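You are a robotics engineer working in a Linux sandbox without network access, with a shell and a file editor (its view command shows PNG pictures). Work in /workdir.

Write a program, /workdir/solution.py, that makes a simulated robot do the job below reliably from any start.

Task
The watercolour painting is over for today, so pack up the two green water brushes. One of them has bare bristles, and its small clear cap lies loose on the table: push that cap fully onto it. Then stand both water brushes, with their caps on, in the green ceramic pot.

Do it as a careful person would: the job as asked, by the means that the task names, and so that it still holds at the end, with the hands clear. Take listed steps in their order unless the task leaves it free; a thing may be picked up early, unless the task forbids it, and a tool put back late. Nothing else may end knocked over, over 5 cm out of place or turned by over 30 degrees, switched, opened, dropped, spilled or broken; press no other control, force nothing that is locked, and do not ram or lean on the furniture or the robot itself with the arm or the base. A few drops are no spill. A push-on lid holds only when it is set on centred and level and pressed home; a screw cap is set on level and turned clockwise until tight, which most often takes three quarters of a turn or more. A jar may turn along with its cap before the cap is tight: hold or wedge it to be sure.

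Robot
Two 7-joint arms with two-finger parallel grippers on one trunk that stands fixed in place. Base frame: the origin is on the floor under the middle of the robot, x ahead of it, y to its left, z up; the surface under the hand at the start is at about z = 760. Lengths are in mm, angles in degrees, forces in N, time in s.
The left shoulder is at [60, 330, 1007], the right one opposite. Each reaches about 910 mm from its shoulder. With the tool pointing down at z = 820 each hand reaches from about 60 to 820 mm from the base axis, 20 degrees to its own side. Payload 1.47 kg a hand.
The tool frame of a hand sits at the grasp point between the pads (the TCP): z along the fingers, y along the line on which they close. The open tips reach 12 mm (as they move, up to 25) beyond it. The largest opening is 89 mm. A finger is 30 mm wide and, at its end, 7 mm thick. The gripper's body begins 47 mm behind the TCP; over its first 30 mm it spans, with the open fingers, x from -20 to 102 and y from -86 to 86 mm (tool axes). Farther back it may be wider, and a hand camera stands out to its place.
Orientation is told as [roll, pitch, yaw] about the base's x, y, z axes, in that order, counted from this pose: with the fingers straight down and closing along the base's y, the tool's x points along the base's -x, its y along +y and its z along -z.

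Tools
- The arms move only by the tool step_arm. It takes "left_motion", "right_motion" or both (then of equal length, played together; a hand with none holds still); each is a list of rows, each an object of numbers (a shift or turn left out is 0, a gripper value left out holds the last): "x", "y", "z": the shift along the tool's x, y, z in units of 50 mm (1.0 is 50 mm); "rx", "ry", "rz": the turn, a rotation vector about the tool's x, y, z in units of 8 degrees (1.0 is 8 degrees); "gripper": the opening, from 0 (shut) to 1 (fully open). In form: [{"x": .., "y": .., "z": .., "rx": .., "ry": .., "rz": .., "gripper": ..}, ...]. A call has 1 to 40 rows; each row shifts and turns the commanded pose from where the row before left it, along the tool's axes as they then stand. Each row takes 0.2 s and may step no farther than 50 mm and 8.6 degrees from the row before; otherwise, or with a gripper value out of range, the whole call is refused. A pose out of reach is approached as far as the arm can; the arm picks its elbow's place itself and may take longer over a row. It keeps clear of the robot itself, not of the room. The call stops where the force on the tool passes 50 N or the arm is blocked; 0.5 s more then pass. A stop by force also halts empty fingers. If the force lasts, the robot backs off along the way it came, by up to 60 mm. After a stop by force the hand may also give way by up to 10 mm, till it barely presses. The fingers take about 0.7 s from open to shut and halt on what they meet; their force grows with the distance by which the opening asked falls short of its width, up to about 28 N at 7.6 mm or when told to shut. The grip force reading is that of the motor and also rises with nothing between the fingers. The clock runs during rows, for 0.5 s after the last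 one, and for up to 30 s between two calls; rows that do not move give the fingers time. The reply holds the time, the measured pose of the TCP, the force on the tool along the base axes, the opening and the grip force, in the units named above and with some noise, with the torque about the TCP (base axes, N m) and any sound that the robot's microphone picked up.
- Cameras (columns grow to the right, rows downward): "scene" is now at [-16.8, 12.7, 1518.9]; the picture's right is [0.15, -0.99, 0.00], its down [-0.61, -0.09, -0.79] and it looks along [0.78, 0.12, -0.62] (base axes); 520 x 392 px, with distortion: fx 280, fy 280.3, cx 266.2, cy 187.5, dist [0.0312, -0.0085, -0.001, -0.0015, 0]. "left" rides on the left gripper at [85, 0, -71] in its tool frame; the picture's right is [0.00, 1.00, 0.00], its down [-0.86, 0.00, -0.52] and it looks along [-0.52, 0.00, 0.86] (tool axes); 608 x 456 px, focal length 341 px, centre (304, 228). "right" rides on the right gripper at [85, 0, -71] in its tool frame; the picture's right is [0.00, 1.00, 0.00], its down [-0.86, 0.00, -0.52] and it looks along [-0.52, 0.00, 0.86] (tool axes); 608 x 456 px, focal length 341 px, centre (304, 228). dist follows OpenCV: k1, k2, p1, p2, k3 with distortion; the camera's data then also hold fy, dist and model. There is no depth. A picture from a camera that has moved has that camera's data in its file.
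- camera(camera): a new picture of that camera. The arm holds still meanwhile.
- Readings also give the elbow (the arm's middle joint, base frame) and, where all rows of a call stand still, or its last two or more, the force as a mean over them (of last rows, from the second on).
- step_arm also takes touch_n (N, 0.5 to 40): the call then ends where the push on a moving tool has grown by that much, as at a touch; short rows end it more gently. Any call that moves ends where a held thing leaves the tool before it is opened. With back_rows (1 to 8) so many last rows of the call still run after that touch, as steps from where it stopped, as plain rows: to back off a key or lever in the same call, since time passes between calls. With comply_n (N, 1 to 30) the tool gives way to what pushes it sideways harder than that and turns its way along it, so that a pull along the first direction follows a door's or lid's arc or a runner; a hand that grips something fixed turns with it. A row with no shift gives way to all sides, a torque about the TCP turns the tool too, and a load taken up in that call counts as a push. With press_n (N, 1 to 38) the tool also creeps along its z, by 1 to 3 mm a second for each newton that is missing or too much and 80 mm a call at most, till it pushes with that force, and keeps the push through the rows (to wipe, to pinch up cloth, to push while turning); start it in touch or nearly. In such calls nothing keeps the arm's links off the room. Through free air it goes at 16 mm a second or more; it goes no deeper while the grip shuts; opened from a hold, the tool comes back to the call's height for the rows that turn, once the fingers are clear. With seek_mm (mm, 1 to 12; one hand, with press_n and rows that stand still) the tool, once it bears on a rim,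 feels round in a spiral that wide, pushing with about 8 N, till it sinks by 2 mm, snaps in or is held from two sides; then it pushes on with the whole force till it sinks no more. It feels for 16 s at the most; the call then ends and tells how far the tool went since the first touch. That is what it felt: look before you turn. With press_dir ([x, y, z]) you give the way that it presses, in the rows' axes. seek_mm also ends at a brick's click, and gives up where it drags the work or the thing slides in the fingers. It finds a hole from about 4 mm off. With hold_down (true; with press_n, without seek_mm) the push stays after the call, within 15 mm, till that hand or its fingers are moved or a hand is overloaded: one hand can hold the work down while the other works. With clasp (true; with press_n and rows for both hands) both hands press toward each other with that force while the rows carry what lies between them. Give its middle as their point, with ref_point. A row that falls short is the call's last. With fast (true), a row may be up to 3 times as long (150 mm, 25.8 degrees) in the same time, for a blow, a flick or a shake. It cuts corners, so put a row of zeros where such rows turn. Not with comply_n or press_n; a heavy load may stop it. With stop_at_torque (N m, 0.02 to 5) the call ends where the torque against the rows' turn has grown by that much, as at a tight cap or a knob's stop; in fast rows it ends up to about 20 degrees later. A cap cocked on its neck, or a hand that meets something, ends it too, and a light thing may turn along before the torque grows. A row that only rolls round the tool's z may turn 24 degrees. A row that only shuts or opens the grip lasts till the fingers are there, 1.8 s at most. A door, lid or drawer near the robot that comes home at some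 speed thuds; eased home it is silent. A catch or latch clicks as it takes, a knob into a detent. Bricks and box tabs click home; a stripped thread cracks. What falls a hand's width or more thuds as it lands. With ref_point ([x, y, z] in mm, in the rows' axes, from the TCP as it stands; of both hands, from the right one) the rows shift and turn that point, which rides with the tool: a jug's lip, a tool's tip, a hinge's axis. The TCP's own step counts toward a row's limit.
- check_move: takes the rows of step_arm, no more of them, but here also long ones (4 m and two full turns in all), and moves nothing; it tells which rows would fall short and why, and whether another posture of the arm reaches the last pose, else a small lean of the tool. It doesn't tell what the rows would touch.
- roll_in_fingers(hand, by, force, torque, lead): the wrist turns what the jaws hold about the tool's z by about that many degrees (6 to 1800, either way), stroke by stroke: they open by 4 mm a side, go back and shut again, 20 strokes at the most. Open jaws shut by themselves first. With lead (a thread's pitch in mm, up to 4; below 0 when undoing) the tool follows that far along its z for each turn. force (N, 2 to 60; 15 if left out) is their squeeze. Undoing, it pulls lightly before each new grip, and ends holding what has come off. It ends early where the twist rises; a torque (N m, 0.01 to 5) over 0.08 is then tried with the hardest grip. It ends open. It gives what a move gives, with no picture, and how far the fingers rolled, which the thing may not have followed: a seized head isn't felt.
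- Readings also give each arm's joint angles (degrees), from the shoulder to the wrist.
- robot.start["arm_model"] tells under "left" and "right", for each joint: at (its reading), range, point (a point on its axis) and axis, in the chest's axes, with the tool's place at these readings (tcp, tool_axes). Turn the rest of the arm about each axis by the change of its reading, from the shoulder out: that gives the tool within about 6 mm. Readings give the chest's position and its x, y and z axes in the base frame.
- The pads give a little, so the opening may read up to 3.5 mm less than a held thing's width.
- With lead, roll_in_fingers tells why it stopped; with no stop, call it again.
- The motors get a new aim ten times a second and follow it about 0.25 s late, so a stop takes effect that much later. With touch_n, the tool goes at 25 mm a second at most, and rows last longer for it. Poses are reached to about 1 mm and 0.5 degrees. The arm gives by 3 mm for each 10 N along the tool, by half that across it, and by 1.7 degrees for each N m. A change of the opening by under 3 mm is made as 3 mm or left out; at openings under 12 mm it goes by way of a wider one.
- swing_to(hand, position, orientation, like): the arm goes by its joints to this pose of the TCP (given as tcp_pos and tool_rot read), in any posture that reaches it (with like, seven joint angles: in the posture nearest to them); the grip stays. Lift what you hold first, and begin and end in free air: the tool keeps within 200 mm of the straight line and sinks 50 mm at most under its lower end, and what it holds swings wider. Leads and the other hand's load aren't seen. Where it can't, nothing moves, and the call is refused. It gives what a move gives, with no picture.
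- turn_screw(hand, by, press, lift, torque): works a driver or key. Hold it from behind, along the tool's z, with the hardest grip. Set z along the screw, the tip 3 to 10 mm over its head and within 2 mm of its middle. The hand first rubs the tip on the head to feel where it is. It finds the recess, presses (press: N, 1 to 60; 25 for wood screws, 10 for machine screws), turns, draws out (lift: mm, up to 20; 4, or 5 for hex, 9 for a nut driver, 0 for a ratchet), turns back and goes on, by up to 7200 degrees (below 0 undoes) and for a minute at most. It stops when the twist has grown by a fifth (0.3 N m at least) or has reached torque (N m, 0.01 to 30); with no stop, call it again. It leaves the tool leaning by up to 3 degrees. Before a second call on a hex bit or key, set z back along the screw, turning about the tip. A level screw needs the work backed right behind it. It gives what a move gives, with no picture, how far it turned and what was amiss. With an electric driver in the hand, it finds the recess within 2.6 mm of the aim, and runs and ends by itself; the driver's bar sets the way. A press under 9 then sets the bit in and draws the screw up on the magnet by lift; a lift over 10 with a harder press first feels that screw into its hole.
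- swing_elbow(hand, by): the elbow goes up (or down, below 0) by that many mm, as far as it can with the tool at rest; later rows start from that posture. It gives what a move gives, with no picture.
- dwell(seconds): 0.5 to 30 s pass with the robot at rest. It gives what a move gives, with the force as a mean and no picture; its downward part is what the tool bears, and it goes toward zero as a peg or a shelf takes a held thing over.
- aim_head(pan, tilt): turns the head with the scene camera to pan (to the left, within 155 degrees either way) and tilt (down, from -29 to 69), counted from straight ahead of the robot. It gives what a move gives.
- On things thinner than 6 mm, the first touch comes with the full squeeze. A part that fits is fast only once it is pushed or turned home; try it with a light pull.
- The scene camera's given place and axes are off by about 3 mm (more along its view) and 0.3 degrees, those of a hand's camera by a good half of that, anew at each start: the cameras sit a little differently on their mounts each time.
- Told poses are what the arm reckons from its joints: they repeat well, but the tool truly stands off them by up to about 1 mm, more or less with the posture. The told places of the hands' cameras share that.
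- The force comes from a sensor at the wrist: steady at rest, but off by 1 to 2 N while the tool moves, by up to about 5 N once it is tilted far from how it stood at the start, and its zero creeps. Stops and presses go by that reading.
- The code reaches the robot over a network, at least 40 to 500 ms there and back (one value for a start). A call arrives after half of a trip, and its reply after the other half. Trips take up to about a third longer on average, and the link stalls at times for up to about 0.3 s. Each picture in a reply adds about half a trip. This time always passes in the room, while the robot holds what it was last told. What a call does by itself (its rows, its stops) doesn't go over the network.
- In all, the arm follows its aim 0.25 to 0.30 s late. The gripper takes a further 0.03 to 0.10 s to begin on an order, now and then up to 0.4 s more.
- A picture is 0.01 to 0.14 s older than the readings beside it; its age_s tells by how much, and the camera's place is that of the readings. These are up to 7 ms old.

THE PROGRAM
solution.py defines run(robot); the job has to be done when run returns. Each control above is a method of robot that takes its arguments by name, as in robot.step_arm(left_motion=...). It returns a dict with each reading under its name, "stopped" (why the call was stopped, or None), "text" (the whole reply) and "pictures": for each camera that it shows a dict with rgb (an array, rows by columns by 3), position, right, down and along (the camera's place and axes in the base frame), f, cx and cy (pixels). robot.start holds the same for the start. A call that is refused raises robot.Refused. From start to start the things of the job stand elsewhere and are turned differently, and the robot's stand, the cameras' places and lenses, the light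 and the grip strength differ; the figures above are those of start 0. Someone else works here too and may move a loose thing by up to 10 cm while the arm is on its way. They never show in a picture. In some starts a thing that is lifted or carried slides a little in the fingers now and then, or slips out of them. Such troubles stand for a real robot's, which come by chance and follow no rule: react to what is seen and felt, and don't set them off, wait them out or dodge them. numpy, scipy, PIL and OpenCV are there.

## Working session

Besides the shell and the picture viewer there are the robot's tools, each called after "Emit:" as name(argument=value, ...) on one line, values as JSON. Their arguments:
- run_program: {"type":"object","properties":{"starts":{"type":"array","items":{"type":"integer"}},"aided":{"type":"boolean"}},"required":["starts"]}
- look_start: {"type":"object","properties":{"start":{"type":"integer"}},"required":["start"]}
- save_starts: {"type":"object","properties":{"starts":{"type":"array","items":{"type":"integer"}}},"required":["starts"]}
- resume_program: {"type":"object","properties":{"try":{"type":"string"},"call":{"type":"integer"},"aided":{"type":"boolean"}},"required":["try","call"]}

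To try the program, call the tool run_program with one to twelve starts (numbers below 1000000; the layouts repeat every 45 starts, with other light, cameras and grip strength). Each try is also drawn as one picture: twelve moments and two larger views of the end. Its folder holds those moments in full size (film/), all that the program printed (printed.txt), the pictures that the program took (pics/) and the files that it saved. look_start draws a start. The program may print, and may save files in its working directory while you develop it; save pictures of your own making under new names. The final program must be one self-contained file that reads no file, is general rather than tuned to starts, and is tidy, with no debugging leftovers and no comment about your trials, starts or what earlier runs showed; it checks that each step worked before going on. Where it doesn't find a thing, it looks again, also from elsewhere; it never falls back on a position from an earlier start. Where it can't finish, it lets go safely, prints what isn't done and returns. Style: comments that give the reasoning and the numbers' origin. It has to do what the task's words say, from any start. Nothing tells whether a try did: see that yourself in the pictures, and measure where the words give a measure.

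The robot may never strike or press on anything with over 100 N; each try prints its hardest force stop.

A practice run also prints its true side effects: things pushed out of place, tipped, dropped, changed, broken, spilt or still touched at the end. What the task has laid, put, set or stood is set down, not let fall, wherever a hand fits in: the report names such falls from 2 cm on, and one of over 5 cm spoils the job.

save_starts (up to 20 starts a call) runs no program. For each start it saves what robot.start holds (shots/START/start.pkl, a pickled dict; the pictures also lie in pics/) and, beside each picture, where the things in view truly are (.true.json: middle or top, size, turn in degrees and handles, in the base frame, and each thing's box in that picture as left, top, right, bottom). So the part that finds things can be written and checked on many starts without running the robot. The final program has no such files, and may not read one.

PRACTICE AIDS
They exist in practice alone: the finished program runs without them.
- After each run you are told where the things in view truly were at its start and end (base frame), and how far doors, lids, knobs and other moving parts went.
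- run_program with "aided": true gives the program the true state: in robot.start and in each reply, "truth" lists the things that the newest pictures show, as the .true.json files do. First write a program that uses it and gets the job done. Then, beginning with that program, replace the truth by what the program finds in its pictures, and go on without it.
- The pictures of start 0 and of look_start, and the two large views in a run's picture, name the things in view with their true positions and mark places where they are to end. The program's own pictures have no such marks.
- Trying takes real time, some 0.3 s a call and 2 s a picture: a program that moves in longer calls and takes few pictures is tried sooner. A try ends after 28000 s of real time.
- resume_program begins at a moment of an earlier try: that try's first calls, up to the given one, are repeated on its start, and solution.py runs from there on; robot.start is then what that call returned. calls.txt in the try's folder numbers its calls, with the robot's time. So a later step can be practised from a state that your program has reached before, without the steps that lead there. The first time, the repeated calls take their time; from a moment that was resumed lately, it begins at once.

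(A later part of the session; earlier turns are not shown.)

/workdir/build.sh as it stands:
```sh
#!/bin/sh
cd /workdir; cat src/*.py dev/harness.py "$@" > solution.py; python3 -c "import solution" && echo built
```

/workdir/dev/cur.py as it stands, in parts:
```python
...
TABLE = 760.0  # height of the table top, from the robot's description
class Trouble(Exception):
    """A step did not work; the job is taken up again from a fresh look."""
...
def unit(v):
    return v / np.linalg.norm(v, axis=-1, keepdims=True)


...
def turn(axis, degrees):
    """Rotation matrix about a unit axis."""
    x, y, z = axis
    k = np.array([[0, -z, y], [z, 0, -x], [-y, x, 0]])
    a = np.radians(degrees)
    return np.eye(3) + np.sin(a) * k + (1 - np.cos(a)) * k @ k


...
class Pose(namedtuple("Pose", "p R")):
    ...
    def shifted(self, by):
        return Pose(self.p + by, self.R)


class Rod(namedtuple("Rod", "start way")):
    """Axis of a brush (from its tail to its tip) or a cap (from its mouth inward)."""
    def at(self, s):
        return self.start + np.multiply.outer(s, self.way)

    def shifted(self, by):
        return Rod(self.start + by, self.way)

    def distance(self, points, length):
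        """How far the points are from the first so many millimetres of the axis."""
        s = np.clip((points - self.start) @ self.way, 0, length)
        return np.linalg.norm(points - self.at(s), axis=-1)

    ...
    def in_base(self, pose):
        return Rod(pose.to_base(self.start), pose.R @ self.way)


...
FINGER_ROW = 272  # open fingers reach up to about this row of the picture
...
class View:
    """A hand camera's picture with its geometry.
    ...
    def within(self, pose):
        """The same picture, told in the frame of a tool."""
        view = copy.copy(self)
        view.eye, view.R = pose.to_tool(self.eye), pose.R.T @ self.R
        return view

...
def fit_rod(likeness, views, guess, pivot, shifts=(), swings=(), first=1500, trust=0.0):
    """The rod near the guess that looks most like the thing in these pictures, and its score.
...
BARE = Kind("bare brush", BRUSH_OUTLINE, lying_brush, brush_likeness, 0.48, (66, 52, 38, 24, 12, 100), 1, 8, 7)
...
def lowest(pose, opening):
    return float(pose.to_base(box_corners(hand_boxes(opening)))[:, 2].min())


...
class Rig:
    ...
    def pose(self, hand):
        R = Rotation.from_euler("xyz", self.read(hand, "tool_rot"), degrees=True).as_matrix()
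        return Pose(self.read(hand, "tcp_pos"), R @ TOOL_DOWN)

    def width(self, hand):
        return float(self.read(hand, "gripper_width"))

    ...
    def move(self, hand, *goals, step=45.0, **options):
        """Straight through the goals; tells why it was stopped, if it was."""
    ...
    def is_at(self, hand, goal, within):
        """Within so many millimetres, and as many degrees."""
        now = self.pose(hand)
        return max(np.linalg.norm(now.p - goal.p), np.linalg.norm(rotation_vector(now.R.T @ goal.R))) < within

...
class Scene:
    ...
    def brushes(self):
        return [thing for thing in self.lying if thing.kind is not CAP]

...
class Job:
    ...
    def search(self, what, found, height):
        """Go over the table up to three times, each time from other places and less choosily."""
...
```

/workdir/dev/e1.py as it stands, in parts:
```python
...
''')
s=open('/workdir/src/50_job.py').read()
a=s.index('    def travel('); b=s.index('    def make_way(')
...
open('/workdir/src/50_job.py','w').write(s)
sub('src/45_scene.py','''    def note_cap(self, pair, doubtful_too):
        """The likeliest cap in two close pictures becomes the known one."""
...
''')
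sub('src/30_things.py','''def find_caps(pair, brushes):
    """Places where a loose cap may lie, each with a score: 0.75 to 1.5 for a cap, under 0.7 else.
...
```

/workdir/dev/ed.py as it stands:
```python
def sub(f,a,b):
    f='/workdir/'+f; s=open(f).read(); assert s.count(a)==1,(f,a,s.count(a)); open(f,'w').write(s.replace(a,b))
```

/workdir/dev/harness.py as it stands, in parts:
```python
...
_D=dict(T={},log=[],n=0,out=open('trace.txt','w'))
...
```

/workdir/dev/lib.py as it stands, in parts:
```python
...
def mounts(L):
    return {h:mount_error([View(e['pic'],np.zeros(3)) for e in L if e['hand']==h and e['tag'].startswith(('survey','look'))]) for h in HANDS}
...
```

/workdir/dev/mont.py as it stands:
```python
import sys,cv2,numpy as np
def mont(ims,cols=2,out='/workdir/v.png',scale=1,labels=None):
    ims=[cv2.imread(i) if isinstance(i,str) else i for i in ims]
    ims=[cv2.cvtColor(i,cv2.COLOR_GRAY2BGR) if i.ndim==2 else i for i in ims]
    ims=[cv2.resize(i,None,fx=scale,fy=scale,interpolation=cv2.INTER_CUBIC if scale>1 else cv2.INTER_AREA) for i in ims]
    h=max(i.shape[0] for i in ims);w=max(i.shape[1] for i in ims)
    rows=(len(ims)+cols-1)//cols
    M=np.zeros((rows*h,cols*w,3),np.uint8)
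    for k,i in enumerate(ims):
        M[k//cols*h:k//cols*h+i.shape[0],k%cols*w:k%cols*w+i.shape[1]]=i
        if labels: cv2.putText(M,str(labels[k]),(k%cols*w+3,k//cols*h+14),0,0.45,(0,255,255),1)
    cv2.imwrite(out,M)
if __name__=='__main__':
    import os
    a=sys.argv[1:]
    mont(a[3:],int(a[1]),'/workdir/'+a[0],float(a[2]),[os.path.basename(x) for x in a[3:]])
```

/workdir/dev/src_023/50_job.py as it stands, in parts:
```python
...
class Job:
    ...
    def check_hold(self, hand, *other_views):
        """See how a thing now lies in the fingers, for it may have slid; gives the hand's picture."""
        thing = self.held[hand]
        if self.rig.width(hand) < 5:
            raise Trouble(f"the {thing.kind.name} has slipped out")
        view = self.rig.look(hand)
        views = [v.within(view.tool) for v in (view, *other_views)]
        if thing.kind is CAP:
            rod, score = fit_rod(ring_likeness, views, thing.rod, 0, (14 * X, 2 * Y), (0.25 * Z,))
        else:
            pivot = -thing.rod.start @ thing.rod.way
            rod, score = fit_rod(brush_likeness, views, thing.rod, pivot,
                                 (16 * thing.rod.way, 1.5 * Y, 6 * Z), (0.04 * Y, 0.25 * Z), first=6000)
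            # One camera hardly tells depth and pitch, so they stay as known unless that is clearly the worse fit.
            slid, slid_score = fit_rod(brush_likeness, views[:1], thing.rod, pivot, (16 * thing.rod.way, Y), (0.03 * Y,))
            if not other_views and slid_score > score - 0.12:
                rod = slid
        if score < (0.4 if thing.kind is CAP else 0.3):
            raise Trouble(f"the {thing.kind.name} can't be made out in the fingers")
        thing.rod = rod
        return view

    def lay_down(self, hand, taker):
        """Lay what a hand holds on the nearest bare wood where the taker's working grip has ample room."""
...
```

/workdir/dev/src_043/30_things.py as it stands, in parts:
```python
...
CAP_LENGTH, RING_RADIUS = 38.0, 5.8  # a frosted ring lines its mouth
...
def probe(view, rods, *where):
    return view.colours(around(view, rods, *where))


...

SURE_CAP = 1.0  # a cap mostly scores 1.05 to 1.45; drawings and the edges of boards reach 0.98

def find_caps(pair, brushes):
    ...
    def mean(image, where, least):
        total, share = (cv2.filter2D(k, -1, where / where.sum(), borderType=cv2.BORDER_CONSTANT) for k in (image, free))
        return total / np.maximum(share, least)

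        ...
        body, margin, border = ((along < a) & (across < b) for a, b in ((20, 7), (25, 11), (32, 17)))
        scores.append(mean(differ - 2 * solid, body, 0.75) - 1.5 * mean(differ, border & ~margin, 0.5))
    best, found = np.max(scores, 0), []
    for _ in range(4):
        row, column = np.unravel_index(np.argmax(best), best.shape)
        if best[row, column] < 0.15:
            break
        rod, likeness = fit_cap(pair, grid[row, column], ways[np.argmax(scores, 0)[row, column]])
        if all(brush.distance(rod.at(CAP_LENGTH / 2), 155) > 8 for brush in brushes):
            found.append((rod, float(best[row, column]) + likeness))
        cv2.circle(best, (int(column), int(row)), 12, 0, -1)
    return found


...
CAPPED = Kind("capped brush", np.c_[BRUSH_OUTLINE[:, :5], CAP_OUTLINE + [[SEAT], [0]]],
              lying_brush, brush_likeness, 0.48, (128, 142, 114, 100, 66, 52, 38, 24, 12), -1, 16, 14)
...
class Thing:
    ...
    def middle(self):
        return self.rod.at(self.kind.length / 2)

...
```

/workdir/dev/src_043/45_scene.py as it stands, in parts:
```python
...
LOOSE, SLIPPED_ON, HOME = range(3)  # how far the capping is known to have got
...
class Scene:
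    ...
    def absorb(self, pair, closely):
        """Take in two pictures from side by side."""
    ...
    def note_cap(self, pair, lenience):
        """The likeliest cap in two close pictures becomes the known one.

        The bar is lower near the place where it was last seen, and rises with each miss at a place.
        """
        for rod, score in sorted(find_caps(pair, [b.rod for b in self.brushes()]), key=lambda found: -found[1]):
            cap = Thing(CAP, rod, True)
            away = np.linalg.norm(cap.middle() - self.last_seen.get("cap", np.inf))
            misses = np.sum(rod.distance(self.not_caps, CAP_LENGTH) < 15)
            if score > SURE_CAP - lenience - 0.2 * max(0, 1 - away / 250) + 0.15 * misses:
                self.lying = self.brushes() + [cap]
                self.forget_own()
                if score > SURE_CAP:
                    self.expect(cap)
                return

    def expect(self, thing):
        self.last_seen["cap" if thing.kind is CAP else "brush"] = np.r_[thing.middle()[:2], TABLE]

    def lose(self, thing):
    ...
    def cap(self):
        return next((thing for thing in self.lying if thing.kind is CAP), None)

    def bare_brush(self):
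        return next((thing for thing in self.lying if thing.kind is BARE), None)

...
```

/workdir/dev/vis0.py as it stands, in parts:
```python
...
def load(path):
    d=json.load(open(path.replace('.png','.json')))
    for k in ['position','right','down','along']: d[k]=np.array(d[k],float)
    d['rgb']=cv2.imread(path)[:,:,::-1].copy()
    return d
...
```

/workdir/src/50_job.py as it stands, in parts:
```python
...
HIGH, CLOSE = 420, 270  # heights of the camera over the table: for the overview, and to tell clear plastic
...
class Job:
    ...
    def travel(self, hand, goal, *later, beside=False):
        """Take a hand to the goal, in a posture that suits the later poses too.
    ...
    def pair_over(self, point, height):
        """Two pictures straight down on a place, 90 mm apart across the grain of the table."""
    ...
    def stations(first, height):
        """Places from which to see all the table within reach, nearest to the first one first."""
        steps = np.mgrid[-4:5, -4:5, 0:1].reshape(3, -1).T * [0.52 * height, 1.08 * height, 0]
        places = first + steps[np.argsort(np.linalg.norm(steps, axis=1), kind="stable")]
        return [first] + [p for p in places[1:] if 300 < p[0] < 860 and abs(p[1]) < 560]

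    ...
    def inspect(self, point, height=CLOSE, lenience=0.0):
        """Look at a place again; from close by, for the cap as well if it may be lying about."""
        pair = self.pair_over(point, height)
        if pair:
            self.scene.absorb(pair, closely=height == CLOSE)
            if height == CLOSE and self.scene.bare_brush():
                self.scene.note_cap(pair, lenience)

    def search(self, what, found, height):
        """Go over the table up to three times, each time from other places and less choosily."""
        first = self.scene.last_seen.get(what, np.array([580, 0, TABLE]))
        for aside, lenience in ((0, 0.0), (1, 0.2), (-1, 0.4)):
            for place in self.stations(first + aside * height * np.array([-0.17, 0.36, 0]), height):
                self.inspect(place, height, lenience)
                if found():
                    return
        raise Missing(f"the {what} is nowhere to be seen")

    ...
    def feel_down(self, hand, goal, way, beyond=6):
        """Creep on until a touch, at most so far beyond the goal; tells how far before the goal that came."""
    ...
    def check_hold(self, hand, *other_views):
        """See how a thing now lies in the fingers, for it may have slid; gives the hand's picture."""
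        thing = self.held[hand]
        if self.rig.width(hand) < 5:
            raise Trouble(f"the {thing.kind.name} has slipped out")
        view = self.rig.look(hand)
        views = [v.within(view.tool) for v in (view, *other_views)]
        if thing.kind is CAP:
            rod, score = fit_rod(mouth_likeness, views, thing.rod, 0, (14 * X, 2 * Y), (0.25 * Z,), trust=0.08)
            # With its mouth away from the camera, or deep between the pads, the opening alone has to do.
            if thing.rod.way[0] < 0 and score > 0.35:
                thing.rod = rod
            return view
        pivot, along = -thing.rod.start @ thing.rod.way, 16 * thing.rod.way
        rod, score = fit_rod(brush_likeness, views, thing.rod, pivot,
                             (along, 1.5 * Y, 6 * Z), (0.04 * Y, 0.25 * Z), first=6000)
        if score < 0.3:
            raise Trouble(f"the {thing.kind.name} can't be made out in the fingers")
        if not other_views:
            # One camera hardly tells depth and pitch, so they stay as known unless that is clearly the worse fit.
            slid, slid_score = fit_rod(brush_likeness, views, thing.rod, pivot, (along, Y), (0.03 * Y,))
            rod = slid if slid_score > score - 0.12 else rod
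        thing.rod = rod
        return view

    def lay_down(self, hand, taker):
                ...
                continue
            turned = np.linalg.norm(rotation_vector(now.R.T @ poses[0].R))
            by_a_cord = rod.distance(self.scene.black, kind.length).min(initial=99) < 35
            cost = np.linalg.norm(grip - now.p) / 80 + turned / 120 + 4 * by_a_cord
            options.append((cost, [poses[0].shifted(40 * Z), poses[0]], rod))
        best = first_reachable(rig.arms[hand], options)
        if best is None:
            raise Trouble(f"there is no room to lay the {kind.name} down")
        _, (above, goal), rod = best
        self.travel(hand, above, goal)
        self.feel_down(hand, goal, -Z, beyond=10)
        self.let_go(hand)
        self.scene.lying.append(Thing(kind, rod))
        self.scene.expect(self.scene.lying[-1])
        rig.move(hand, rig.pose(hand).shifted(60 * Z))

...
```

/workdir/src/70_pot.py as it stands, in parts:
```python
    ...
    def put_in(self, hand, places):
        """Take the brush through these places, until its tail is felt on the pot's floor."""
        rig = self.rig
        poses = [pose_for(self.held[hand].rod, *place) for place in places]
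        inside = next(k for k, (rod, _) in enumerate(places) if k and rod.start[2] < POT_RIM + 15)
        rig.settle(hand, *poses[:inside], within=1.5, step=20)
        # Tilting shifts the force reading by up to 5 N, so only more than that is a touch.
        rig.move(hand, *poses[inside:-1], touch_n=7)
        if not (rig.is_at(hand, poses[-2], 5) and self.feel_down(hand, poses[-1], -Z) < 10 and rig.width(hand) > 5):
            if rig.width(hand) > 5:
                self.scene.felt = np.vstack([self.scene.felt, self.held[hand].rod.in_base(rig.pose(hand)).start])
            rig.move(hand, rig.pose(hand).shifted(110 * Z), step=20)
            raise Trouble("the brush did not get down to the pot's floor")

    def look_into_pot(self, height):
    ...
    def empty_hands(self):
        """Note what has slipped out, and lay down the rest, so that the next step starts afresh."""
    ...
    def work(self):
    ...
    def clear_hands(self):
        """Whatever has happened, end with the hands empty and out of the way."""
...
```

Emit:
resume_program(try="046_start1369", call=910, aided=true)

```text
start 1369: the program ran to its end; ended at 1520 s after 6 calls; force stops 0; side effects: water brush cap is still touched; picture: runs/047_start1369/film.png
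truly, at the start (base frame, mm): painting water brush middle [652.0, -132.0, 768.0], turned -179.0 degrees; brush pot top [345.0, 250.0, 767.0], turned -67.0 degrees; spare water brush middle [705.0, 247.0, 768.0], turned -79.0 degrees; brush pot middle [345.0, 250.0, 810.0], turned -67.0 degrees; black ink pad lid middle [660.0, -670.0, 774.0], turned -94.0 degrees; black ink pad middle [660.0, -670.0, 767.0], turned -94.0 degrees; white art board middle [660.0, -450.0, 761.0], turned -3.0 degrees; black gesso jar lid middle [669.0, 320.0, 814.0], turned 5.0 degrees; spare water brush cap middle [646.0, 235.0, 771.0], turned -79.0 degrees; tulip rubber stamp middle [835.0, -635.0, 771.0], turned -87.0 degrees; peony rubber stamp middle [840.0, -525.0, 771.0], turned -95.0 degrees; black gesso jar middle [669.0, 320.0, 789.0], turned 5.0 degrees; sprig rubber stamp middle [830.0, -420.0, 771.0], turned -86.0 degrees; quarter sheet of kitchen paper middle [725.0, -295.0, 760.0], its own corners [[663.0, -248.0, 760.0], [678.0, -357.0, 760.0], [787.0, -342.0, 760.0], [772.0, -233.0, 760.0]], 100% lying open
truly, at the end (base frame, mm): painting water brush middle [336.0, 166.0, 952.0], turned -37.0 degrees; spare water brush middle [705.0, 247.0, 768.0], turned -79.0 degrees; painting water brush cap middle [350.0, 202.0, 998.0], turned 10.0 degrees; brush pot middle [345.0, 250.0, 810.0], turned -67.0 degrees; black ink pad lid middle [660.0, -670.0, 774.0], turned -94.0 degrees; black ink pad middle [660.0, -670.0, 767.0], turned -94.0 degrees; white art board middle [660.0, -450.0, 761.0], turned -3.0 degrees; black gesso jar lid middle [669.0, 320.0, 814.0], turned 5.0 degrees; black gesso jar middle [669.0, 320.0, 789.0], turned 5.0 degrees; upper clip handle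 middle [712.0, 285.0, 770.0], turned to -0.0 degrees (shut 0.0, open 24.0); stamped watercolour card middle [670.0, 37.0, 760.0], its own corners [[585.0, 132.0, 760.0], [597.0, -86.0, 760.0], [726.0, -78.0, 760.0], [795.0, 144.0, 760.0]], 100% lying open; quarter sheet of kitchen paper middle [725.0, -295.0, 760.0], its own corners [[663.0, -248.0, 760.0], [678.0, -357.0, 760.0], [787.0, -342.0, 760.0], [772.0, -233.0, 760.0]], 100% lying open; peony rubber stamp middle [840.0, -525.0, 771.0], turned -95.0 degrees; tulip rubber stamp middle [835.0, -635.0, 771.0], turned -87.0 degrees
truly, parts that move: upper clip handle turns from 0 (shut) to 24 (open) degrees: -0 at the start, -0 to -0 on the way, -0 at the end; heat tool switch slides from 0 (shut) to 8 (open) mm: 0 at the start, 0 to 0 on the way, 0 at the end; journal cover turns from 0 (shut) to 189 (open) degrees: -0 at the start, -0 to -0 on the way, -0 at the end
down left [358.3 231.9 892.6] 10.5 [336.0, 166.0, 842.0] 40 in tool [35.41  0.81 78.4 ] [-0.84 -0.34  0.43]
down scene [358.3 231.9 892.6] 10.5 [336.0, 166.0, 842.0] 40 in tool [35.41  0.81 78.4 ] [-0.84 -0.34  0.43]
up left [ 357.9  232.  1002.5] 10.5 [336.0, 166.0, 952.0] 40 in tool [35.16  1.52 78.4 ] [-0.84 -0.34  0.43]
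up scene [ 357.9  232.  1002.5] 10.5 [336.0, 166.0, 952.0] 40 in tool [35.16  1.52 78.4 ] [-0.84 -0.34  0.43]
```

```bash
cd /workdir; ls runs/047_start1369/pics/*.png | tail -6; python3 dev/mont.py v.png 3 0.8 $(ls runs/047_start1369/pics/*.png | tail -5)
```

```text
runs/047_start1369/pics/976_left.png
runs/047_start1369/pics/977_scene.png
runs/047_start1369/pics/979_left.png
runs/047_start1369/pics/980_scene.png
runs/047_start1369/pics/981_left.png
```

View /workdir/v.png

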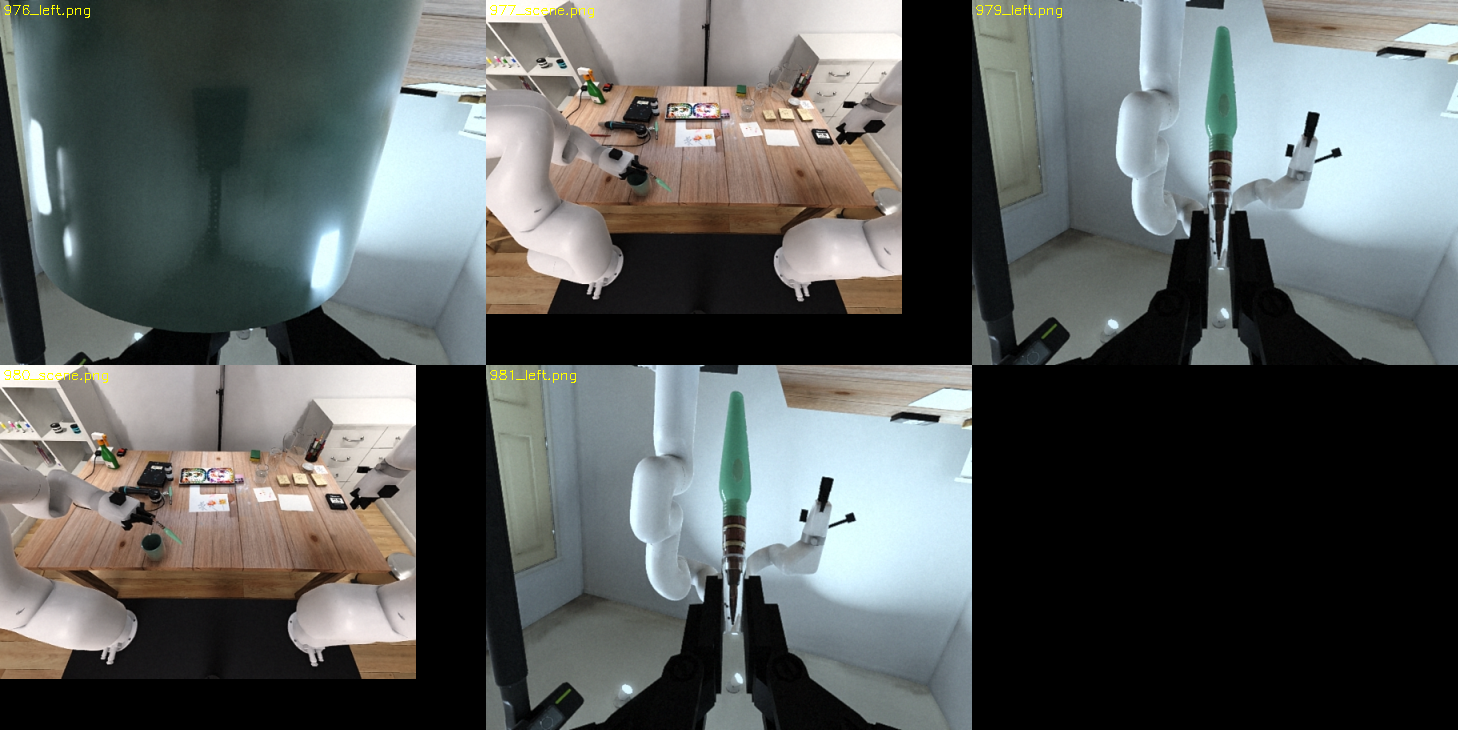

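```bash
cd /workdir; cat > /tmp/t.py <<'E'
import pickle,sys,glob,numpy as np,time
sys.path.insert(0,'dev')
from cur import *
np.set_printoptions(suppress=True,precision=2,linewidth=170)
L0=pickle.load(open('runs/046_start1369/log.pkl','rb')); e0=next(e for e in L0 if e['n']==686)
L=pickle.load(open('runs/047_start1369/log.pkl','rb'))
def test(e,held,e0):
    v=View(e['pic'],e0['mounts'][e['hand']],e0['gains'][e['hand']]); v=v.within(v.tool)
    pivot=-held.start@held.way; out=[]
    for a in (0,25,50,75):
        way=turn(Y,-a)@held.way; g=Rod(held.at(pivot)-pivot*way,way)
        side=np.cross(way,Y)
        rod,s=fit_rod(brush_likeness,[v],g,pivot,(16*way,1.5*Y,6*side),(0.04*Y,0.25*side),first=6000)
        out.append(f"{a}: {s:.2f} {rod.at(74).round()} {np.degrees(np.arctan2(-rod.way[2],-rod.way[0])):.0f}")
    print(' | '.join(out))
t=time.time(); test(L[-1],Rod(*e0['held']['left'][1]),e0); print(time.time()-t)
for e in L0:
    if e['tag']=='check_hold' and e['held'][e['hand']][0]=='capped brush': test(e,Rod(*e['held'][e['hand']][1]),e)
E
python3 /tmp/t.py; cat src/60_cap.py | sed -n 1,218p | grep -n "check_hold"
```

```text
0: 0.40 [59.  4. 37.] 14 | 25: 0.42 [51.  4. 49.] 36 | 50: 0.78 [35.  1. 78.] 50 | 75: 0.66 [32.  2. 78.] 58
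1.0336635112762451
0: 0.70 [52.  0. 20.] -4 | 25: 0.67 [48.  1. 28.] 7 | 50: 0.63 [35. -2. 49.] 37 | 75: 0.61 [21. -3. 59.] 61
0: 0.72 [52. -0. 26.] 1 | 25: 0.65 [48.  1. 34.] 8 | 50: 0.62 [30.  0. 59.] 44 | 75: 0.60 [25.  1. 62.] 55
0: 0.68 [54. -0. 21.] -5 | 25: 0.63 [52. -0. 26.] 4 | 50: 0.57 [25.  1. 62.] 54 | 75: 0.57 [22. -4. 63.] 62
0: 0.79 [-21.  -0.  18.] 0 | 25: 0.61 [-26.   0.  25.] 16 | 50: 0.60 [-13.  -1.  17.] 52 | 75: 0.56 [-6. -0. 13.] 59
0: 0.71 [52. -0. 19.] -4 | 25: 0.67 [44. -1. 34.] 10 | 50: 0.60 [21.  1. 58.] 58 | 75: 0.60 [23.  2. 51.] 68
0: 0.69 [52. -0. 19.] -5 | 25: 0.60 [51. -0. 22.] 5 | 50: 0.52 [20. -1. 58.] 61 | 75: 0.53 [21. -0. 55.] 65
46:        self.check_hold(cap_hand)
47:        view = self.check_hold(brush_hand).within(rig.pose(cap_hand))
153:        self.check_hold(brush_hand, rig.look(cap_hand))  # a push may have moved the brush in the fingers
```

```bash
cd /workdir; cat > /tmp/e.py <<'E'
import sys; sys.path.insert(0,'dev')
from ed import sub
sub('src/70_pot.py','''        if not (rig.is_at(hand, poses[-2], 5) and self.feel_down(hand, poses[-1], -Z) < 10 and rig.width(hand) > 5):
            if rig.width(hand) > 5:
                self.scene.felt = np.vstack([self.scene.felt, self.held[hand].rod.in_base(rig.pose(hand)).start])
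            rig.move(hand, rig.pose(hand).shifted(110 * Z), step=20)
            raise Trouble("the brush did not get down to the pot's floor")
''','''        early = self.feel_down(hand, poses[-1], -Z) if rig.is_at(hand, poses[-2], 5) else np.inf
        if rig.width(hand) > 5:
            # The floor is felt within 4 mm of where it is due; with no touch at all, the tail is outside the pot.
            if -4.5 < early < 10:
                return
            if early > 0:
                self.scene.felt = np.vstack([self.scene.felt, self.held[hand].rod.in_base(rig.pose(hand)).start])
        rig.move(hand, rig.pose(hand).shifted(110 * Z), step=20)
        self.check_hold(hand)
        raise Trouble("the brush did not get down to the pot's floor")
''')
sub('src/50_job.py','''        pivot, along = -thing.rod.start @ thing.rod.way, 16 * thing.rod.way
        rod, score = fit_rod(brush_likeness, views, thing.rod, pivot,
                             (along, 1.5 * Y, 6 * Z), (0.04 * Y, 0.25 * Z), first=6000)
        if score < 0.3:
''','''        pivot = -thing.rod.start @ thing.rod.way

        def fit(swung):
            way = unit(thing.rod.way - np.tan(np.radians(swung)) * Z)
            across = np.cross(way, Y)
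            return fit_rod(brush_likeness, views, Rod(thing.rod.at(pivot) - pivot * way, way), pivot,
                           (16 * way, 1.5 * Y, 6 * across), (0.04 * Y, 0.25 * across), first=6000)

        rod, score = fit(0)
        if score < 0.5 and thing.kind is CAPPED:  # held by its end, it can swing a long way
            rod, score = max((rod, score), *map(fit, (25, 45, 65)), key=lambda found: found[1])
        if score < 0.3:
''')
sub('src/50_job.py','''            slid, slid_score = fit_rod(brush_likeness, views, thing.rod, pivot, (along, Y), (0.03 * Y,))
''','''            slid, slid_score = fit_rod(brush_likeness, views, thing.rod, pivot, (16 * thing.rod.way, Y), (0.03 * Y,))
''')
sub('src/50_job.py','''        _, (above, goal), rod = best
        self.travel(hand, above, goal)
''','''        _, (above, goal), rod = best
        # With a thing that has swung in the fingers, these meet the table first.
        above, goal = (pose.shifted(max(0, TABLE - lowest(goal, 30)) * Z) for pose in (above, goal))
        self.travel(hand, above, goal)
''')
sub('src/50_job.py','''        """Look at a place again; from close by, for the cap as well if it may be lying about."""
        pair = self.pair_over(point, height)
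        if pair:
            self.scene.absorb(pair, closely=height == CLOSE)
            if height == CLOSE and self.scene.bare_brush():
                self.scene.note_cap(pair, lenience)
''','''        """Look at a place again; from close by, for the cap as well. Gives the places worth a look of their own."""
        pair = self.pair_over(point, height)
        if pair:
            self.scene.absorb(pair, closely=height == CLOSE)
            if height == CLOSE and self.scene.bare_brush():
                return self.scene.note_cap(pair, lenience)
        return []
''')
sub('src/50_job.py','''            for place in self.stations(first + aside * height * np.array([-0.17, 0.36, 0]), height):
                self.inspect(place, height, lenience)
                if found():
                    return
''','''            places, visited = self.stations(first + aside * height * np.array([-0.17, 0.36, 0]), height), []
            while places:
                place = places.pop(0)
                if all(np.linalg.norm(place - other) > 30 for other in visited):
                    visited.append(place)
                    places = self.inspect(place, height, lenience) + places
                if found():
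                    return
''')
sub('src/45_scene.py','''        """The likeliest cap in two close pictures becomes the known one.

        The bar is lower near the place where it was last seen, and rises with each miss at a place.
        """
        for rod''','''        """The likeliest cap in two close pictures becomes the known one; failing that, gives the near misses.

        The bar is lower near the place where it was last seen, and rises with each miss at a place.
        """
        near_misses = []
        for rod''')
sub('src/45_scene.py','''                    self.expect(cap)
                return
''','''                    self.expect(cap)
                return []
            if score > SURE_CAP - 0.4:  # that much is lost where a cap is seen from aside
                near_misses.append(cap.middle())
        return near_misses
''')
sub('src/30_things.py','''        if all(brush.distance(rod.at(CAP_LENGTH / 2), 155) > 8 for brush in brushes):
            found.append((rod, float(best[row, column]) + likeness))
''','''        if all(brush.distance(rod.at(CAP_LENGTH / 2), 155) > 8 for brush in brushes):
            found.append((rod, float(best[row, column]) + likeness - 0.35 * (sheerness(pair, rod) < 0.5)))
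''')
sub('src/30_things.py','''SURE_CAP = 1.0''','''def sheerness(pair, rod):
    """How bright the darker parts of a cap's place are beside the table: over 0.7 for a cap, up to 0.4 for a cord."""
    s, aside = np.arange(4, 36, 2), np.arange(-5, 6)[:, None]
    return np.mean([np.percentile(probe(view, rod, s, aside)[..., 0], 20) / np.median(view.soft[:FINGER_ROW, :, 0])
                    for view in pair])


SURE_CAP = 1.0''')
E
python3 /tmp/e.py; awk 'length>120' src/*.py
cat > dev/p1369.py <<'E'

def _main(robot):
    j=Job(robot); _D['job']=j; rig=_D['rig']=j.rig; h='left'; sc=j.scene
    L=pickle.load(open('/workdir/runs/046_start1369/log.pkl','rb')); e=next(e for e in L if e['n']==686)
    rig.mounts,rig.gains=e['mounts'],e['gains']
    S=[x for x in L if x['stack'][1]=='<genexpr>' or x['stack'][1]=='survey' or x['n']<25]
    for a,b in zip(S[::2],S[1::2]): sc.absorb([View(x['pic'],rig.mounts[x['hand']],rig.gains[x['hand']]) for x in (a,b)],False)
    sc.pot=e['pot']; sc.lying=[Thing(CAPPED,Rod(*r),True) for n,r in e['lying']]; sc.cap_state=HOME; j.surveyed=True
    j.held[h]=Thing(CAPPED,Rod(*e['held'][h][1]))
    rig.move(h,rig.pose(h).shifted(110*Z),step=20); j.check_hold(h); j.empty_hands()
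    j.work(); j.clear_hands()
_D['main']=_main
E
./build.sh dev/p1369.py
```

```text
built
```

Emit:
resume_program(try="046_start1369", call=910, aided=true)

```text
start 1369: the program ran to its end; ended at 1752 s after 99 calls; force stops 0; side effects: none; picture: runs/048_start1369/film.png
truly, at the start (base frame, mm): painting water brush middle [652.0, -132.0, 768.0], turned -179.0 degrees; brush pot top [345.0, 250.0, 767.0], turned -67.0 degrees; spare water brush middle [705.0, 247.0, 768.0], turned -79.0 degrees; brush pot middle [345.0, 250.0, 810.0], turned -67.0 degrees; black ink pad lid middle [660.0, -670.0, 774.0], turned -94.0 degrees; black ink pad middle [660.0, -670.0, 767.0], turned -94.0 degrees; white art board middle [660.0, -450.0, 761.0], turned -3.0 degrees; black gesso jar lid middle [669.0, 320.0, 814.0], turned 5.0 degrees; spare water brush cap middle [646.0, 235.0, 771.0], turned -79.0 degrees; tulip rubber stamp middle [835.0, -635.0, 771.0], turned -87.0 degrees; peony rubber stamp middle [840.0, -525.0, 771.0], turned -95.0 degrees; black gesso jar middle [669.0, 320.0, 789.0], turned 5.0 degrees; sprig rubber stamp middle [830.0, -420.0, 771.0], turned -86.0 degrees; quarter sheet of kitchen paper middle [725.0, -295.0, 760.0], its own corners [[663.0, -248.0, 760.0], [678.0, -357.0, 760.0], [787.0, -342.0, 760.0], [772.0, -233.0, 760.0]], 100% lying open
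truly, at the end (base frame, mm): painting water brush middle [353.0, 242.0, 831.0], turned 60.0 degrees; spare water brush middle [342.0, 225.0, 839.0], turned -15.0 degrees; flat gesso brush middle [659.0, 584.0, 765.0], turned -2.0 degrees; black ink pad lid middle [660.0, -670.0, 774.0], turned -94.0 degrees; black ink pad middle [660.0, -670.0, 767.0], turned -94.0 degrees; white art board middle [660.0, -450.0, 761.0], turned -3.0 degrees; heat tool cord middle [697.0, 590.0, 767.0]; heat tool middle [722.0, 461.0, 782.0], turned 86.0 degrees; black gesso jar lid middle [669.0, 320.0, 814.0], turned 5.0 degrees; brush pot middle [345.0, 250.0, 810.0], turned -67.0 degrees; painting water brush cap middle [363.0, 210.0, 881.0], turned 127.0 degrees; spare water brush cap middle [339.0, 209.0, 897.0], turned -15.0 degrees; black gesso jar middle [669.0, 320.0, 789.0], turned 5.0 degrees; upper clip handle middle [712.0, 285.0, 770.0], turned to -0.0 degrees (shut 0.0, open 24.0); quarter sheet of kitchen paper middle [725.0, -295.0, 760.0], its own corners [[663.0, -248.0, 760.0], [678.0, -357.0, 760.0], [787.0, -342.0, 760.0], [772.0, -233.0, 760.0]], 100% lying open; peony rubber stamp middle [840.0, -525.0, 771.0], turned -95.0 degrees
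truly, parts that move: upper clip handle turns from 0 (shut) to 24 (open) degrees: -0 at the start, -0 to -0 on the way, -0 at the end; journal cover turns from 0 (shut) to 189 (open) degrees: -0 at the start, -0 to -0 on the way, -0 at the end; heat tool switch slides from 0 (shut) to 8 (open) mm: 0 at the start, 0 to 0 on the way, 0 at the end
```

```bash
cd /workdir; head -24 runs/048_start1369/trace.txt | cut -c1-200; sed -n 1,218p src/60_cap.py
```

```text
[2 1525] check_hold left capped brush c[36.1  1.4 76. ] w[-0.63 -0.02 -0.78] 10.5 true[35.3  1.4 78.5][-0.84 -0.34  0.43] [0.42, 0.43, 0.79, 0.75, 0.36]
[3 1528] way left [ 358.  232. 1003.] [ 358.  232. 1073.] [ 410.  167. 1022.] [461. 101. 972.] [461. 101. 832.] cpu 0.3
[5 1542] feel_down left early -3.3
[7 1545] lay_down left left capped brush [570.5 210.5 764.4] [-0.71 -0.71  0.05] cpu 3.5
[7 1545] empty_hands  cpu 3.5
[13 1556] inspect [516. 156. 768.] ['capped brush [778.5 258.7 764.4] [-0.98 -0.19  0.05]', 'capped brush [566.9 216.9 764.4] [-0.69 -0.72  0.05]']
[13 1556] plan_grasp left capped brush cost 0.5 proper True [125.7   0.   40.3] z[ 0.14  0.03 -0.99]
[16 1564] sight left capped brush [777.9 259.2 764.4] [-0.98 -0.19  0.05] [0.64]
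[21 1571] sight left capped brush [778.3 259.2 764.4] [-0.98 -0.19  0.05] [0.63]
[27 1582] feel_down left early 1.8
[31 1586] check_hold left capped brush c[53.3 -0.  27.8] w[-0.98 -0.   -0.18] 12.3 true[52.9 -1.3 28. ][-0.98 -0.   -0.18] [0.7, 0.63]
[31 1586] plan_standing left n9 foot [  2.  -6. -93.] way [ 0.05 -0.2   0.98] z[-0.27 -0.89 -0.36] wait [408.  49. 825.] cpu 13.2
[31 1586] way left [650. 235. 835.] [650. 235. 905.] [529. 142. 865.] [408.  49. 825.] [408.  49. 825.] cpu 0.1
[36 1628] park right 
[36 1628] watch left [ 118.   31. 1034.] cpu 5.6
[37 1628] check_hold left capped brush c[55.9  0.3 28.8] w[-0.97 -0.   -0.23] 12.3 true[54.5 -0.2 28.9][-0.98 -0.02 -0.21] [0.62]
[40 1643] feel_down left early 0.7
[40 1643] put_in left 
[48 1660] look_into_pot 380 [347.25 249.04 860.  ] ['capped brush [345.3 243.  770. ] [ 0.09 -0.25  0.96]']
[48 1660] plan_grasp left capped brush cost 0.0 proper True [127.8  -0.   20.6] z[ 0.  0. -1.]
[51 1668] sight left capped brush [566.7 218.  764.4] [-0.68 -0.73  0.05] [0.66]
[55 1674] sight left capped brush [566.9 218.  764.4] [-0.68 -0.73  0.05] [0.61]
[58 1680] feel_down left early 1.9
[62 1685] check_hold left capped brush c[54.4 -0.2 19.8] w[-1.   -0.   -0.06] 13.2 true[54.8 -1.6 20.7][-1.    0.   -0.06] [0.69, 0.62]

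    # -- putting the cap on

    def cap_pose(self, cap_hand, holder, gap, back=0.0):
        """Pose of the cap's hand with the mouth that far from its seat, or drawn back from there.

        The hands stand a quarter turn apart round the brush, so that
        each camera sees the sideways error to which the other is blind.
        """
        brush = self.held[OTHER[cap_hand]].rod.in_base(holder)
        pointing = -SIDE[cap_hand] * holder.R[:, 1]
        return pose_for(self.held[cap_hand].rod, Rod(brush.at(SEAT + gap) - back * pointing, brush.way), pointing)

    def showing_pose(self, cap_hand, holder, back=0.0):
        """Pose of the cap's hand that shows the mouth to the other hand's camera, beside the bristles."""
        shown = Rod(np.array([60, (28 + back) * SIDE[cap_hand], 42]), turn(Y, -60) @ X)
        return pose_for(self.held[cap_hand].rod, shown.in_base(holder), -SIDE[cap_hand] * holder.R[:, 1])

    def plan_meeting(self, brush_hand, cap_hand):
        """Pose of the brush's hand for the capping: where what slips falls only a little, and onto the table."""
        # With the brush aslant, neither wrist has to bring its camera round to the robot's
        # side; with its hand leaning to its own side, the arms stay apart.
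        way = heading(135 * SIDE[cap_hand])
        pointing = turn(way, -20 * SIDE[cap_hand]) @ -Z
        options = []
        for seat in itertools.product((400, 450, 500, 550), range(-160, 161, 80), (880, 920, 970, 1020)):
            seat = np.array(seat, float)
            holder = pose_for(self.held[brush_hand].rod, Rod(seat - SEAT * way, way), pointing)
            poses = [self.showing_pose(cap_hand, holder, 60), self.cap_pose(cap_hand, holder, 45, 28),
                     self.cap_pose(cap_hand, holder, 0)]
            points = self.scene.points(seat, 400)
            work = [(brush_hand, holder)] + [(cap_hand, pose) for pose in poses]
            if all(room(pose, 30, self.held[hand], points) > 30 for hand, pose in work):
                over_pot = max(0, 150 - np.linalg.norm((seat - self.scene.pot)[:2]))
                over_edge = max(0, self.scene.near_edge() + 200 - seat[0])
                cost = (seat[2] - TABLE) / 60 + (over_pot + over_edge) / 30 + np.linalg.norm(seat[:2] - [520, 0]) / 300
                options.append((cost + self.rig.arms[brush_hand].posture([holder])[0], poses, holder))
        best = first_reachable(self.rig.arms[cap_hand], options)
        if best is None:
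            raise Trouble("there is no room to bring the hands together")
        return best[2]

    def measure_cap(self, brush_hand, cap_hand):
        """Its own camera gives the line of sight to the mouth; the other, how deep it sits in the fingers."""
        rig, cap = self.rig, self.held[cap_hand]
        self.check_hold(cap_hand)
        view = self.check_hold(brush_hand).within(rig.pose(cap_hand))
        across = unit(np.cross(Z, view.eye - cap.rod.start))
        seen, score = fit_rod(ring_likeness, [view], cap.rod, 0, (9 * Z, 7 * across))
        if score < 0.45:
            raise Trouble("the cap's mouth can't be made out")
        sight = cap.rod.start - EYE - rig.mounts[cap_hand]
        cap.rod = Rod(cap.rod.start + sight * (seen.start[2] - cap.rod.start[2]) / sight[2], cap.rod.way)

    def check_grips(self, brush_hand, cap_hand):
        """Both must still lie so that the pads bear the push and keep out of the way."""
        cap, brush = self.held[cap_hand].rod, self.held[brush_hand].rod
        square = -3.5 < cap.start[0] - PAD_HALF < 7 and cap.start[2] < PAD_TIP - 2.5 and abs(cap.way[2]) < 0.25
        # The cap tapers, so the opening tells of a long slide too: at the mouth it reads 12 to 12.5.
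        if not square or self.rig.width(cap_hand) < 11.5:
            raise Trouble("the cap has shifted in the fingers")
        middle = -brush.start @ brush.way
        if not (50 < middle < 80 and brush.at(middle)[2] < PAD_TIP - 2 and abs(brush.way[2]) < 0.3):
            raise Trouble("the brush has shifted in the fingers")

    def measure_brush(self, brush_hand, cap_hand):
        """From the cap's camera, which sees bristles and mouth in one picture, and from the side."""
        cap, brush = self.held[cap_hand], self.held[brush_hand]
        view = self.rig.look(cap_hand)
        cap.rod, ring = fit_rod(mouth_likeness, [view.within(view.tool)], cap.rod, 0, (3 * X, 2 * Y), trust=0.08)
        brush.rod, score = fit_rod(brush_likeness, [view.within(self.rig.pose(brush_hand))], brush.rod, SEAT,
                                   (5 * X, 8 * Z), (0.1 * Z,), first=4000)
        if min(ring, score) < 0.25:
            raise Trouble("the brush can't be made out before the cap")

    def gap(self, brush_hand, cap_hand):
        brush, cap = (self.held[hand].rod.in_base(self.rig.pose(hand)) for hand in (brush_hand, cap_hand))
        return float((cap.start - brush.at(SEAT)) @ brush.way)

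    def line_up(self, brush_hand, cap_hand):
        """The line of the brush as it is now held; nothing may be touching the cap's hand."""
        holder = self.rig.pose(brush_hand)
        poses = {brush_hand: holder, cap_hand: self.cap_pose(cap_hand, holder, 0)}
        way = self.held[brush_hand].rod.in_base(holder).way
        return Line(brush_hand, cap_hand, way, poses, self.rig.mean_force(cap_hand))

    def thread(self, brush_hand, cap_hand):
        """Line the two up and slip the cap over the bristles; tells whether it got as far as its seat."""
        rig = self.rig
        clear = BRUSH_LENGTH - SEAT + 9
        rig.settle(cap_hand, self.showing_pose(cap_hand, rig.pose(brush_hand)))
        self.measure_cap(brush_hand, cap_hand)
        self.check_grips(brush_hand, cap_hand)
        holder = rig.pose(brush_hand)
        rig.settle(cap_hand, self.cap_pose(cap_hand, holder, clear + 6, 28), self.cap_pose(cap_hand, holder, clear))
        self.measure_brush(brush_hand, cap_hand)
        holder = rig.pose(brush_hand)
        rig.settle(cap_hand, self.cap_pose(cap_hand, holder, clear - 4), within=0.5)
        line = self.line_up(brush_hand, cap_hand)
        # The rim catches on the bristles about 27 mm before the seat, on the nib
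        # at 9 to 13 and on the spigot at 6 or 7; only a touch later than that is the seat.
        for _ in range(2):
            rig.move(cap_hand, self.cap_pose(cap_hand, holder, -4), step=4, touch_n=3.5)
            if self.gap(brush_hand, cap_hand) < 4.5:
                self.press(line, 7)  # enough to keep it there when the fingers open
                self.press(line, 0)
                return True
        self.draw_apart(brush_hand, cap_hand)
        return False

    def draw_apart(self, brush_hand, cap_hand):
        holder, clear = self.rig.pose(brush_hand), BRUSH_LENGTH - SEAT + 15
        self.rig.move(cap_hand, *(self.cap_pose(cap_hand, holder, clear, back) for back in (0, 30)), step=20)

    def press(self, line, wanted):
        """Push the hands together along the line (or pull) until the force is as wanted or something gives.

        A wrist gives about 0.4 mm and 0.13 degrees for each newton, which would cock the cap;
        so the force goes up some 3 N at a time, and each step puts both hands back in line.
        Tells the force that was borne at the end.
        """
        rig = self.rig

        def force():
            return float((rig.read(line.cap_hand, "wrist_force") - line.unloaded) @ line.way)

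        def span():
            return (rig.pose(line.cap_hand).p - rig.pose(line.brush_hand).p) @ line.way

        unloading = wanted == 0
        least, most = span() - 20, span() + 3
        for _ in range(32):
            if abs(wanted - force()) < 0.6 or not (unloading or least < span() < most):
                break
            if force() > 8:  # in firm touch: the snap takes 2 mm, and more is a slide in the fingers
                least = max(least, span() - 3.5)
            step = np.clip(0.45 * (wanted - force()), -3.5, 1.6)
            motions = {}
            for hand, sign in ((line.cap_hand, -1), (line.brush_hand, 1)):
                now, start = rig.pose(hand), line.poses[hand]
                goal = start.shifted(line.way * ((now.p - start.p) @ line.way + sign * step))
                motions[hand + "_motion"] = rows_along([now, goal]) + [{}]
            reply = rig.call("step_arm", **motions)
            if not unloading and (reply["stopped"] or reply.get("heard")):
                line.snapped = "snap" in str(reply.get("heard"))
                break
        return force()

    def regrip(self, brush_hand, cap_hand, s):
        """Open the cap's hand, take it along the brush till the pads' middle is at s, and shut it; gives the line."""
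        rig = self.rig
        rig.grip(cap_hand, 32)  # wide enough to pass the end of a cocked cap
        self.check_hold(brush_hand, rig.look(cap_hand))  # a push may have moved the brush in the fingers
        self.held[cap_hand] = cap_in_fingers(s - SEAT)
        goal = self.cap_pose(cap_hand, rig.pose(brush_hand), 0)
        abreast = goal.shifted(goal.to_tool(rig.pose(cap_hand).p)[0] * goal.R[:, 0])
        rig.settle(cap_hand, abreast, goal)
        line = self.line_up(brush_hand, cap_hand)
        rig.grip(cap_hand, 0)
        return line

    def push_home(self, brush_hand, cap_hand):
        """Seat the cap; tells whether it went home and then bears a light pull."""
        for last_try in (False, False, True):
            # A push fit takes up to about 35 N, which is also where the cap slides through the pads.
            # The edge of the shut fingers on its end can't slide, and lets the cap line itself up.
            line = self.regrip(brush_hand, cap_hand, SEAT + CAP_LENGTH + PAD_HALF + 7)
            firm = self.press(line, 44) > 37 or line.snapped  # the robot stops itself at 50 N
            self.press(line, 0)
            # A loose cap may jam and bear the pull too, so that test alone is only the last resort.
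            if firm or last_try:
                # The pads keep clear of the collar; a seated cap bears 5 N at least.
                line = self.regrip(brush_hand, cap_hand, SEAT + PAD_HALF + 4)
                if self.rig.width(cap_hand) < 5:
                    raise Trouble("the cap has come off")
                holds = self.press(line, -3.6) < -2.8
                self.press(line, 0 if holds else 5)
                if holds:
                    return True
        return False

    def withdraw(self, hand):
        """Let go of what the other hand holds too, and back away from it."""
        self.let_go(hand)
        now = self.rig.pose(hand)
        self.rig.move(hand, now.shifted(-70 * now.R[:, 2]))

    def put_cap_on(self, brush_hand, cap_hand):
        """Ends with the capped brush in the cap's hand. If that hand comes empty, the cap is on and is only pressed."""
        rig = self.rig
        is_on = self.held[cap_hand] is None
        if is_on:  # the moves are planned as for a cap in the working grip
            self.held[cap_hand] = cap_in_fingers(CAP.holds[0])
        holder = self.plan_meeting(brush_hand, cap_hand)
        self.travel(brush_hand, holder)
        self.travel(cap_hand, self.showing_pose(cap_hand, holder, 60), self.cap_pose(cap_hand, holder, 45, 28),
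                    self.cap_pose(cap_hand, holder, 0), beside=True)
        if is_on:
            rig.settle(cap_hand, self.cap_pose(cap_hand, holder, 45, 28))
        elif not any(self.thread(brush_hand, cap_hand) for _ in range(3)):
            raise Trouble("the cap does not go over the bristles")
        self.scene.cap_state = SLIPPED_ON
        try:
            holds = self.push_home(brush_hand, cap_hand)
            if holds:
                # A cap that was on already may be the other brush's own, so then the doubt stays.
                self.scene.cap_state = SLIPPED_ON if is_on else HOME
                self.regrip(brush_hand, cap_hand, CAPPED.holds[0])
        except Trouble:
            self.withdraw(cap_hand)
            raise
        if not holds:
            self.draw_apart(brush_hand, cap_hand)
            raise Trouble("the cap does not hold")
        cap = self.held[cap_hand].rod
        self.held[cap_hand] = Thing(CAPPED, Rod(cap.at(-SEAT), cap.way))
        self.withdraw(brush_hand)
```

```bash
cd /workdir; awk '$2>510 && $2<520' runs/046_start1369/calls.txt; grep " inspect " runs/046_start1369/trace.txt | awk -F'[][ ]' '$2>231 && $2<250' | cut -c1-60; cat > dev/p1369.py <<'E'

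def _main(robot):
    j=Job(robot); _D['job']=j; rig=_D['rig']=j.rig; h='left'; sc=j.scene
    L=pickle.load(open('/workdir/runs/046_start1369/log.pkl','rb')); e=next(e for e in L if e['n']>231)
    rig.mounts,rig.gains=e['mounts'],e['gains']
    S=[x for x in L if x['n']<25]
    for a,b in zip(S[::2],S[1::2]): sc.absorb([View(x['pic'],rig.mounts[x['hand']],rig.gains[x['hand']]) for x in (a,b)],False)
    sc.pot=e['pot']; sc.lying=[Thing(CAPPED if n[0]=='c' else BARE,Rod(*r),True,2*(n[0]=='c')) for n,r in e['lying']]; j.surveyed=True
    sc.last_seen['cap']=np.array([543,401.,TABLE])
    j.search('cap',lambda: sc.cap(),CLOSE); print(sc.cap().middle())
    sc.lying=sc.brushes(); sc.last_seen['cap']=np.array([600,-380.,TABLE])
    j.search('cap',lambda: sc.cap(),CLOSE); print(sc.cap().middle())
_D['main']=_main
E
./build.sh dev/p1369.py
```

```text
296 511.6 s step_arm
297 513.0 s step_arm
298 514.5 s step_arm
299 515.0 s check_move
300 519.0 s step_arm
[237 527] inspect [510. -22. 768.] ['capped brush [777.8 259
[243 541] inspect 270 0.0 [541. 399. 760.] ['capped brush [7
[247 550] inspect 270 0.0 [400. 399. 760.] ['capped brush [7
built
```

Emit:
resume_program(try="046_start1369", call=298, aided=true)

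```text
start 1369: the program ran to its end; ended at 561 s after 26 calls; force stops 0; side effects: none; picture: runs/049_start1369/film.png
truly, at the start (base frame, mm): painting water brush middle [652.0, -132.0, 768.0], turned -179.0 degrees; brush pot top [345.0, 250.0, 767.0], turned -67.0 degrees; spare water brush middle [705.0, 247.0, 768.0], turned -79.0 degrees; brush pot middle [345.0, 250.0, 810.0], turned -67.0 degrees; black ink pad lid middle [660.0, -670.0, 774.0], turned -94.0 degrees; black ink pad middle [660.0, -670.0, 767.0], turned -94.0 degrees; white art board middle [660.0, -450.0, 761.0], turned -3.0 degrees; black gesso jar lid middle [669.0, 320.0, 814.0], turned 5.0 degrees; spare water brush cap middle [646.0, 235.0, 771.0], turned -79.0 degrees; tulip rubber stamp middle [835.0, -635.0, 771.0], turned -87.0 degrees; peony rubber stamp middle [840.0, -525.0, 771.0], turned -95.0 degrees; black gesso jar middle [669.0, 320.0, 789.0], turned 5.0 degrees; sprig rubber stamp middle [830.0, -420.0, 771.0], turned -86.0 degrees; quarter sheet of kitchen paper middle [725.0, -295.0, 760.0], its own corners [[663.0, -248.0, 760.0], [678.0, -357.0, 760.0], [787.0, -342.0, 760.0], [772.0, -233.0, 760.0]], 100% lying open
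truly, at the end (base frame, mm): painting water brush middle [510.0, -22.0, 768.0], turned -178.0 degrees; spare water brush middle [705.0, 247.0, 768.0], turned -79.0 degrees; painting water brush cap middle [540.0, 304.0, 765.0], turned 176.0 degrees; brush pot middle [345.0, 250.0, 810.0], turned -67.0 degrees; white art board middle [660.0, -450.0, 761.0], turned -3.0 degrees; spare water brush cap middle [646.0, 235.0, 771.0], turned -79.0 degrees; black gesso jar middle [669.0, 320.0, 789.0], turned 5.0 degrees; quarter sheet of kitchen paper middle [725.0, -295.0, 760.0], its own corners [[663.0, -248.0, 760.0], [678.0, -357.0, 760.0], [787.0, -342.0, 760.0], [772.0, -233.0, 760.0]], 100% lying open; black ink pad lid middle [660.0, -670.0, 774.0], turned -94.0 degrees; black ink pad middle [660.0, -670.0, 767.0], turned -94.0 degrees; sprig rubber stamp middle [830.0, -420.0, 771.0], turned -86.0 degrees; stamped watercolour card middle [670.0, 37.0, 760.0], its own corners [[585.0, 132.0, 760.0], [597.0, -86.0, 760.0], [726.0, -78.0, 760.0], [795.0, 144.0, 760.0]], 100% lying open; peony rubber stamp middle [840.0, -525.0, 771.0], turned -95.0 degrees; rinse water jar middle [850.0, -285.0, 807.0], turned -90.0 degrees; matte medium cap middle [844.0, 268.0, 863.0], turned -38.0 degrees; matte medium bottle middle [844.0, 268.0, 814.0], turned -38.0 degrees
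truly, parts that move: upper clip handle turns from 0 (shut) to 24 (open) degrees: -0 at the start, -0 to -0 on the way, -0 at the end; heat tool switch slides from 0 (shut) to 8 (open) mm: 0 at the start, 0 to 0 on the way, 0 at the end; journal cover turns from 0 (shut) to 189 (open) degrees: -0 at the start, -0 to -0 on the way, -0 at the end
[540.86 302.78 765.51]
[ 623.4  -367.05  765.51]
```

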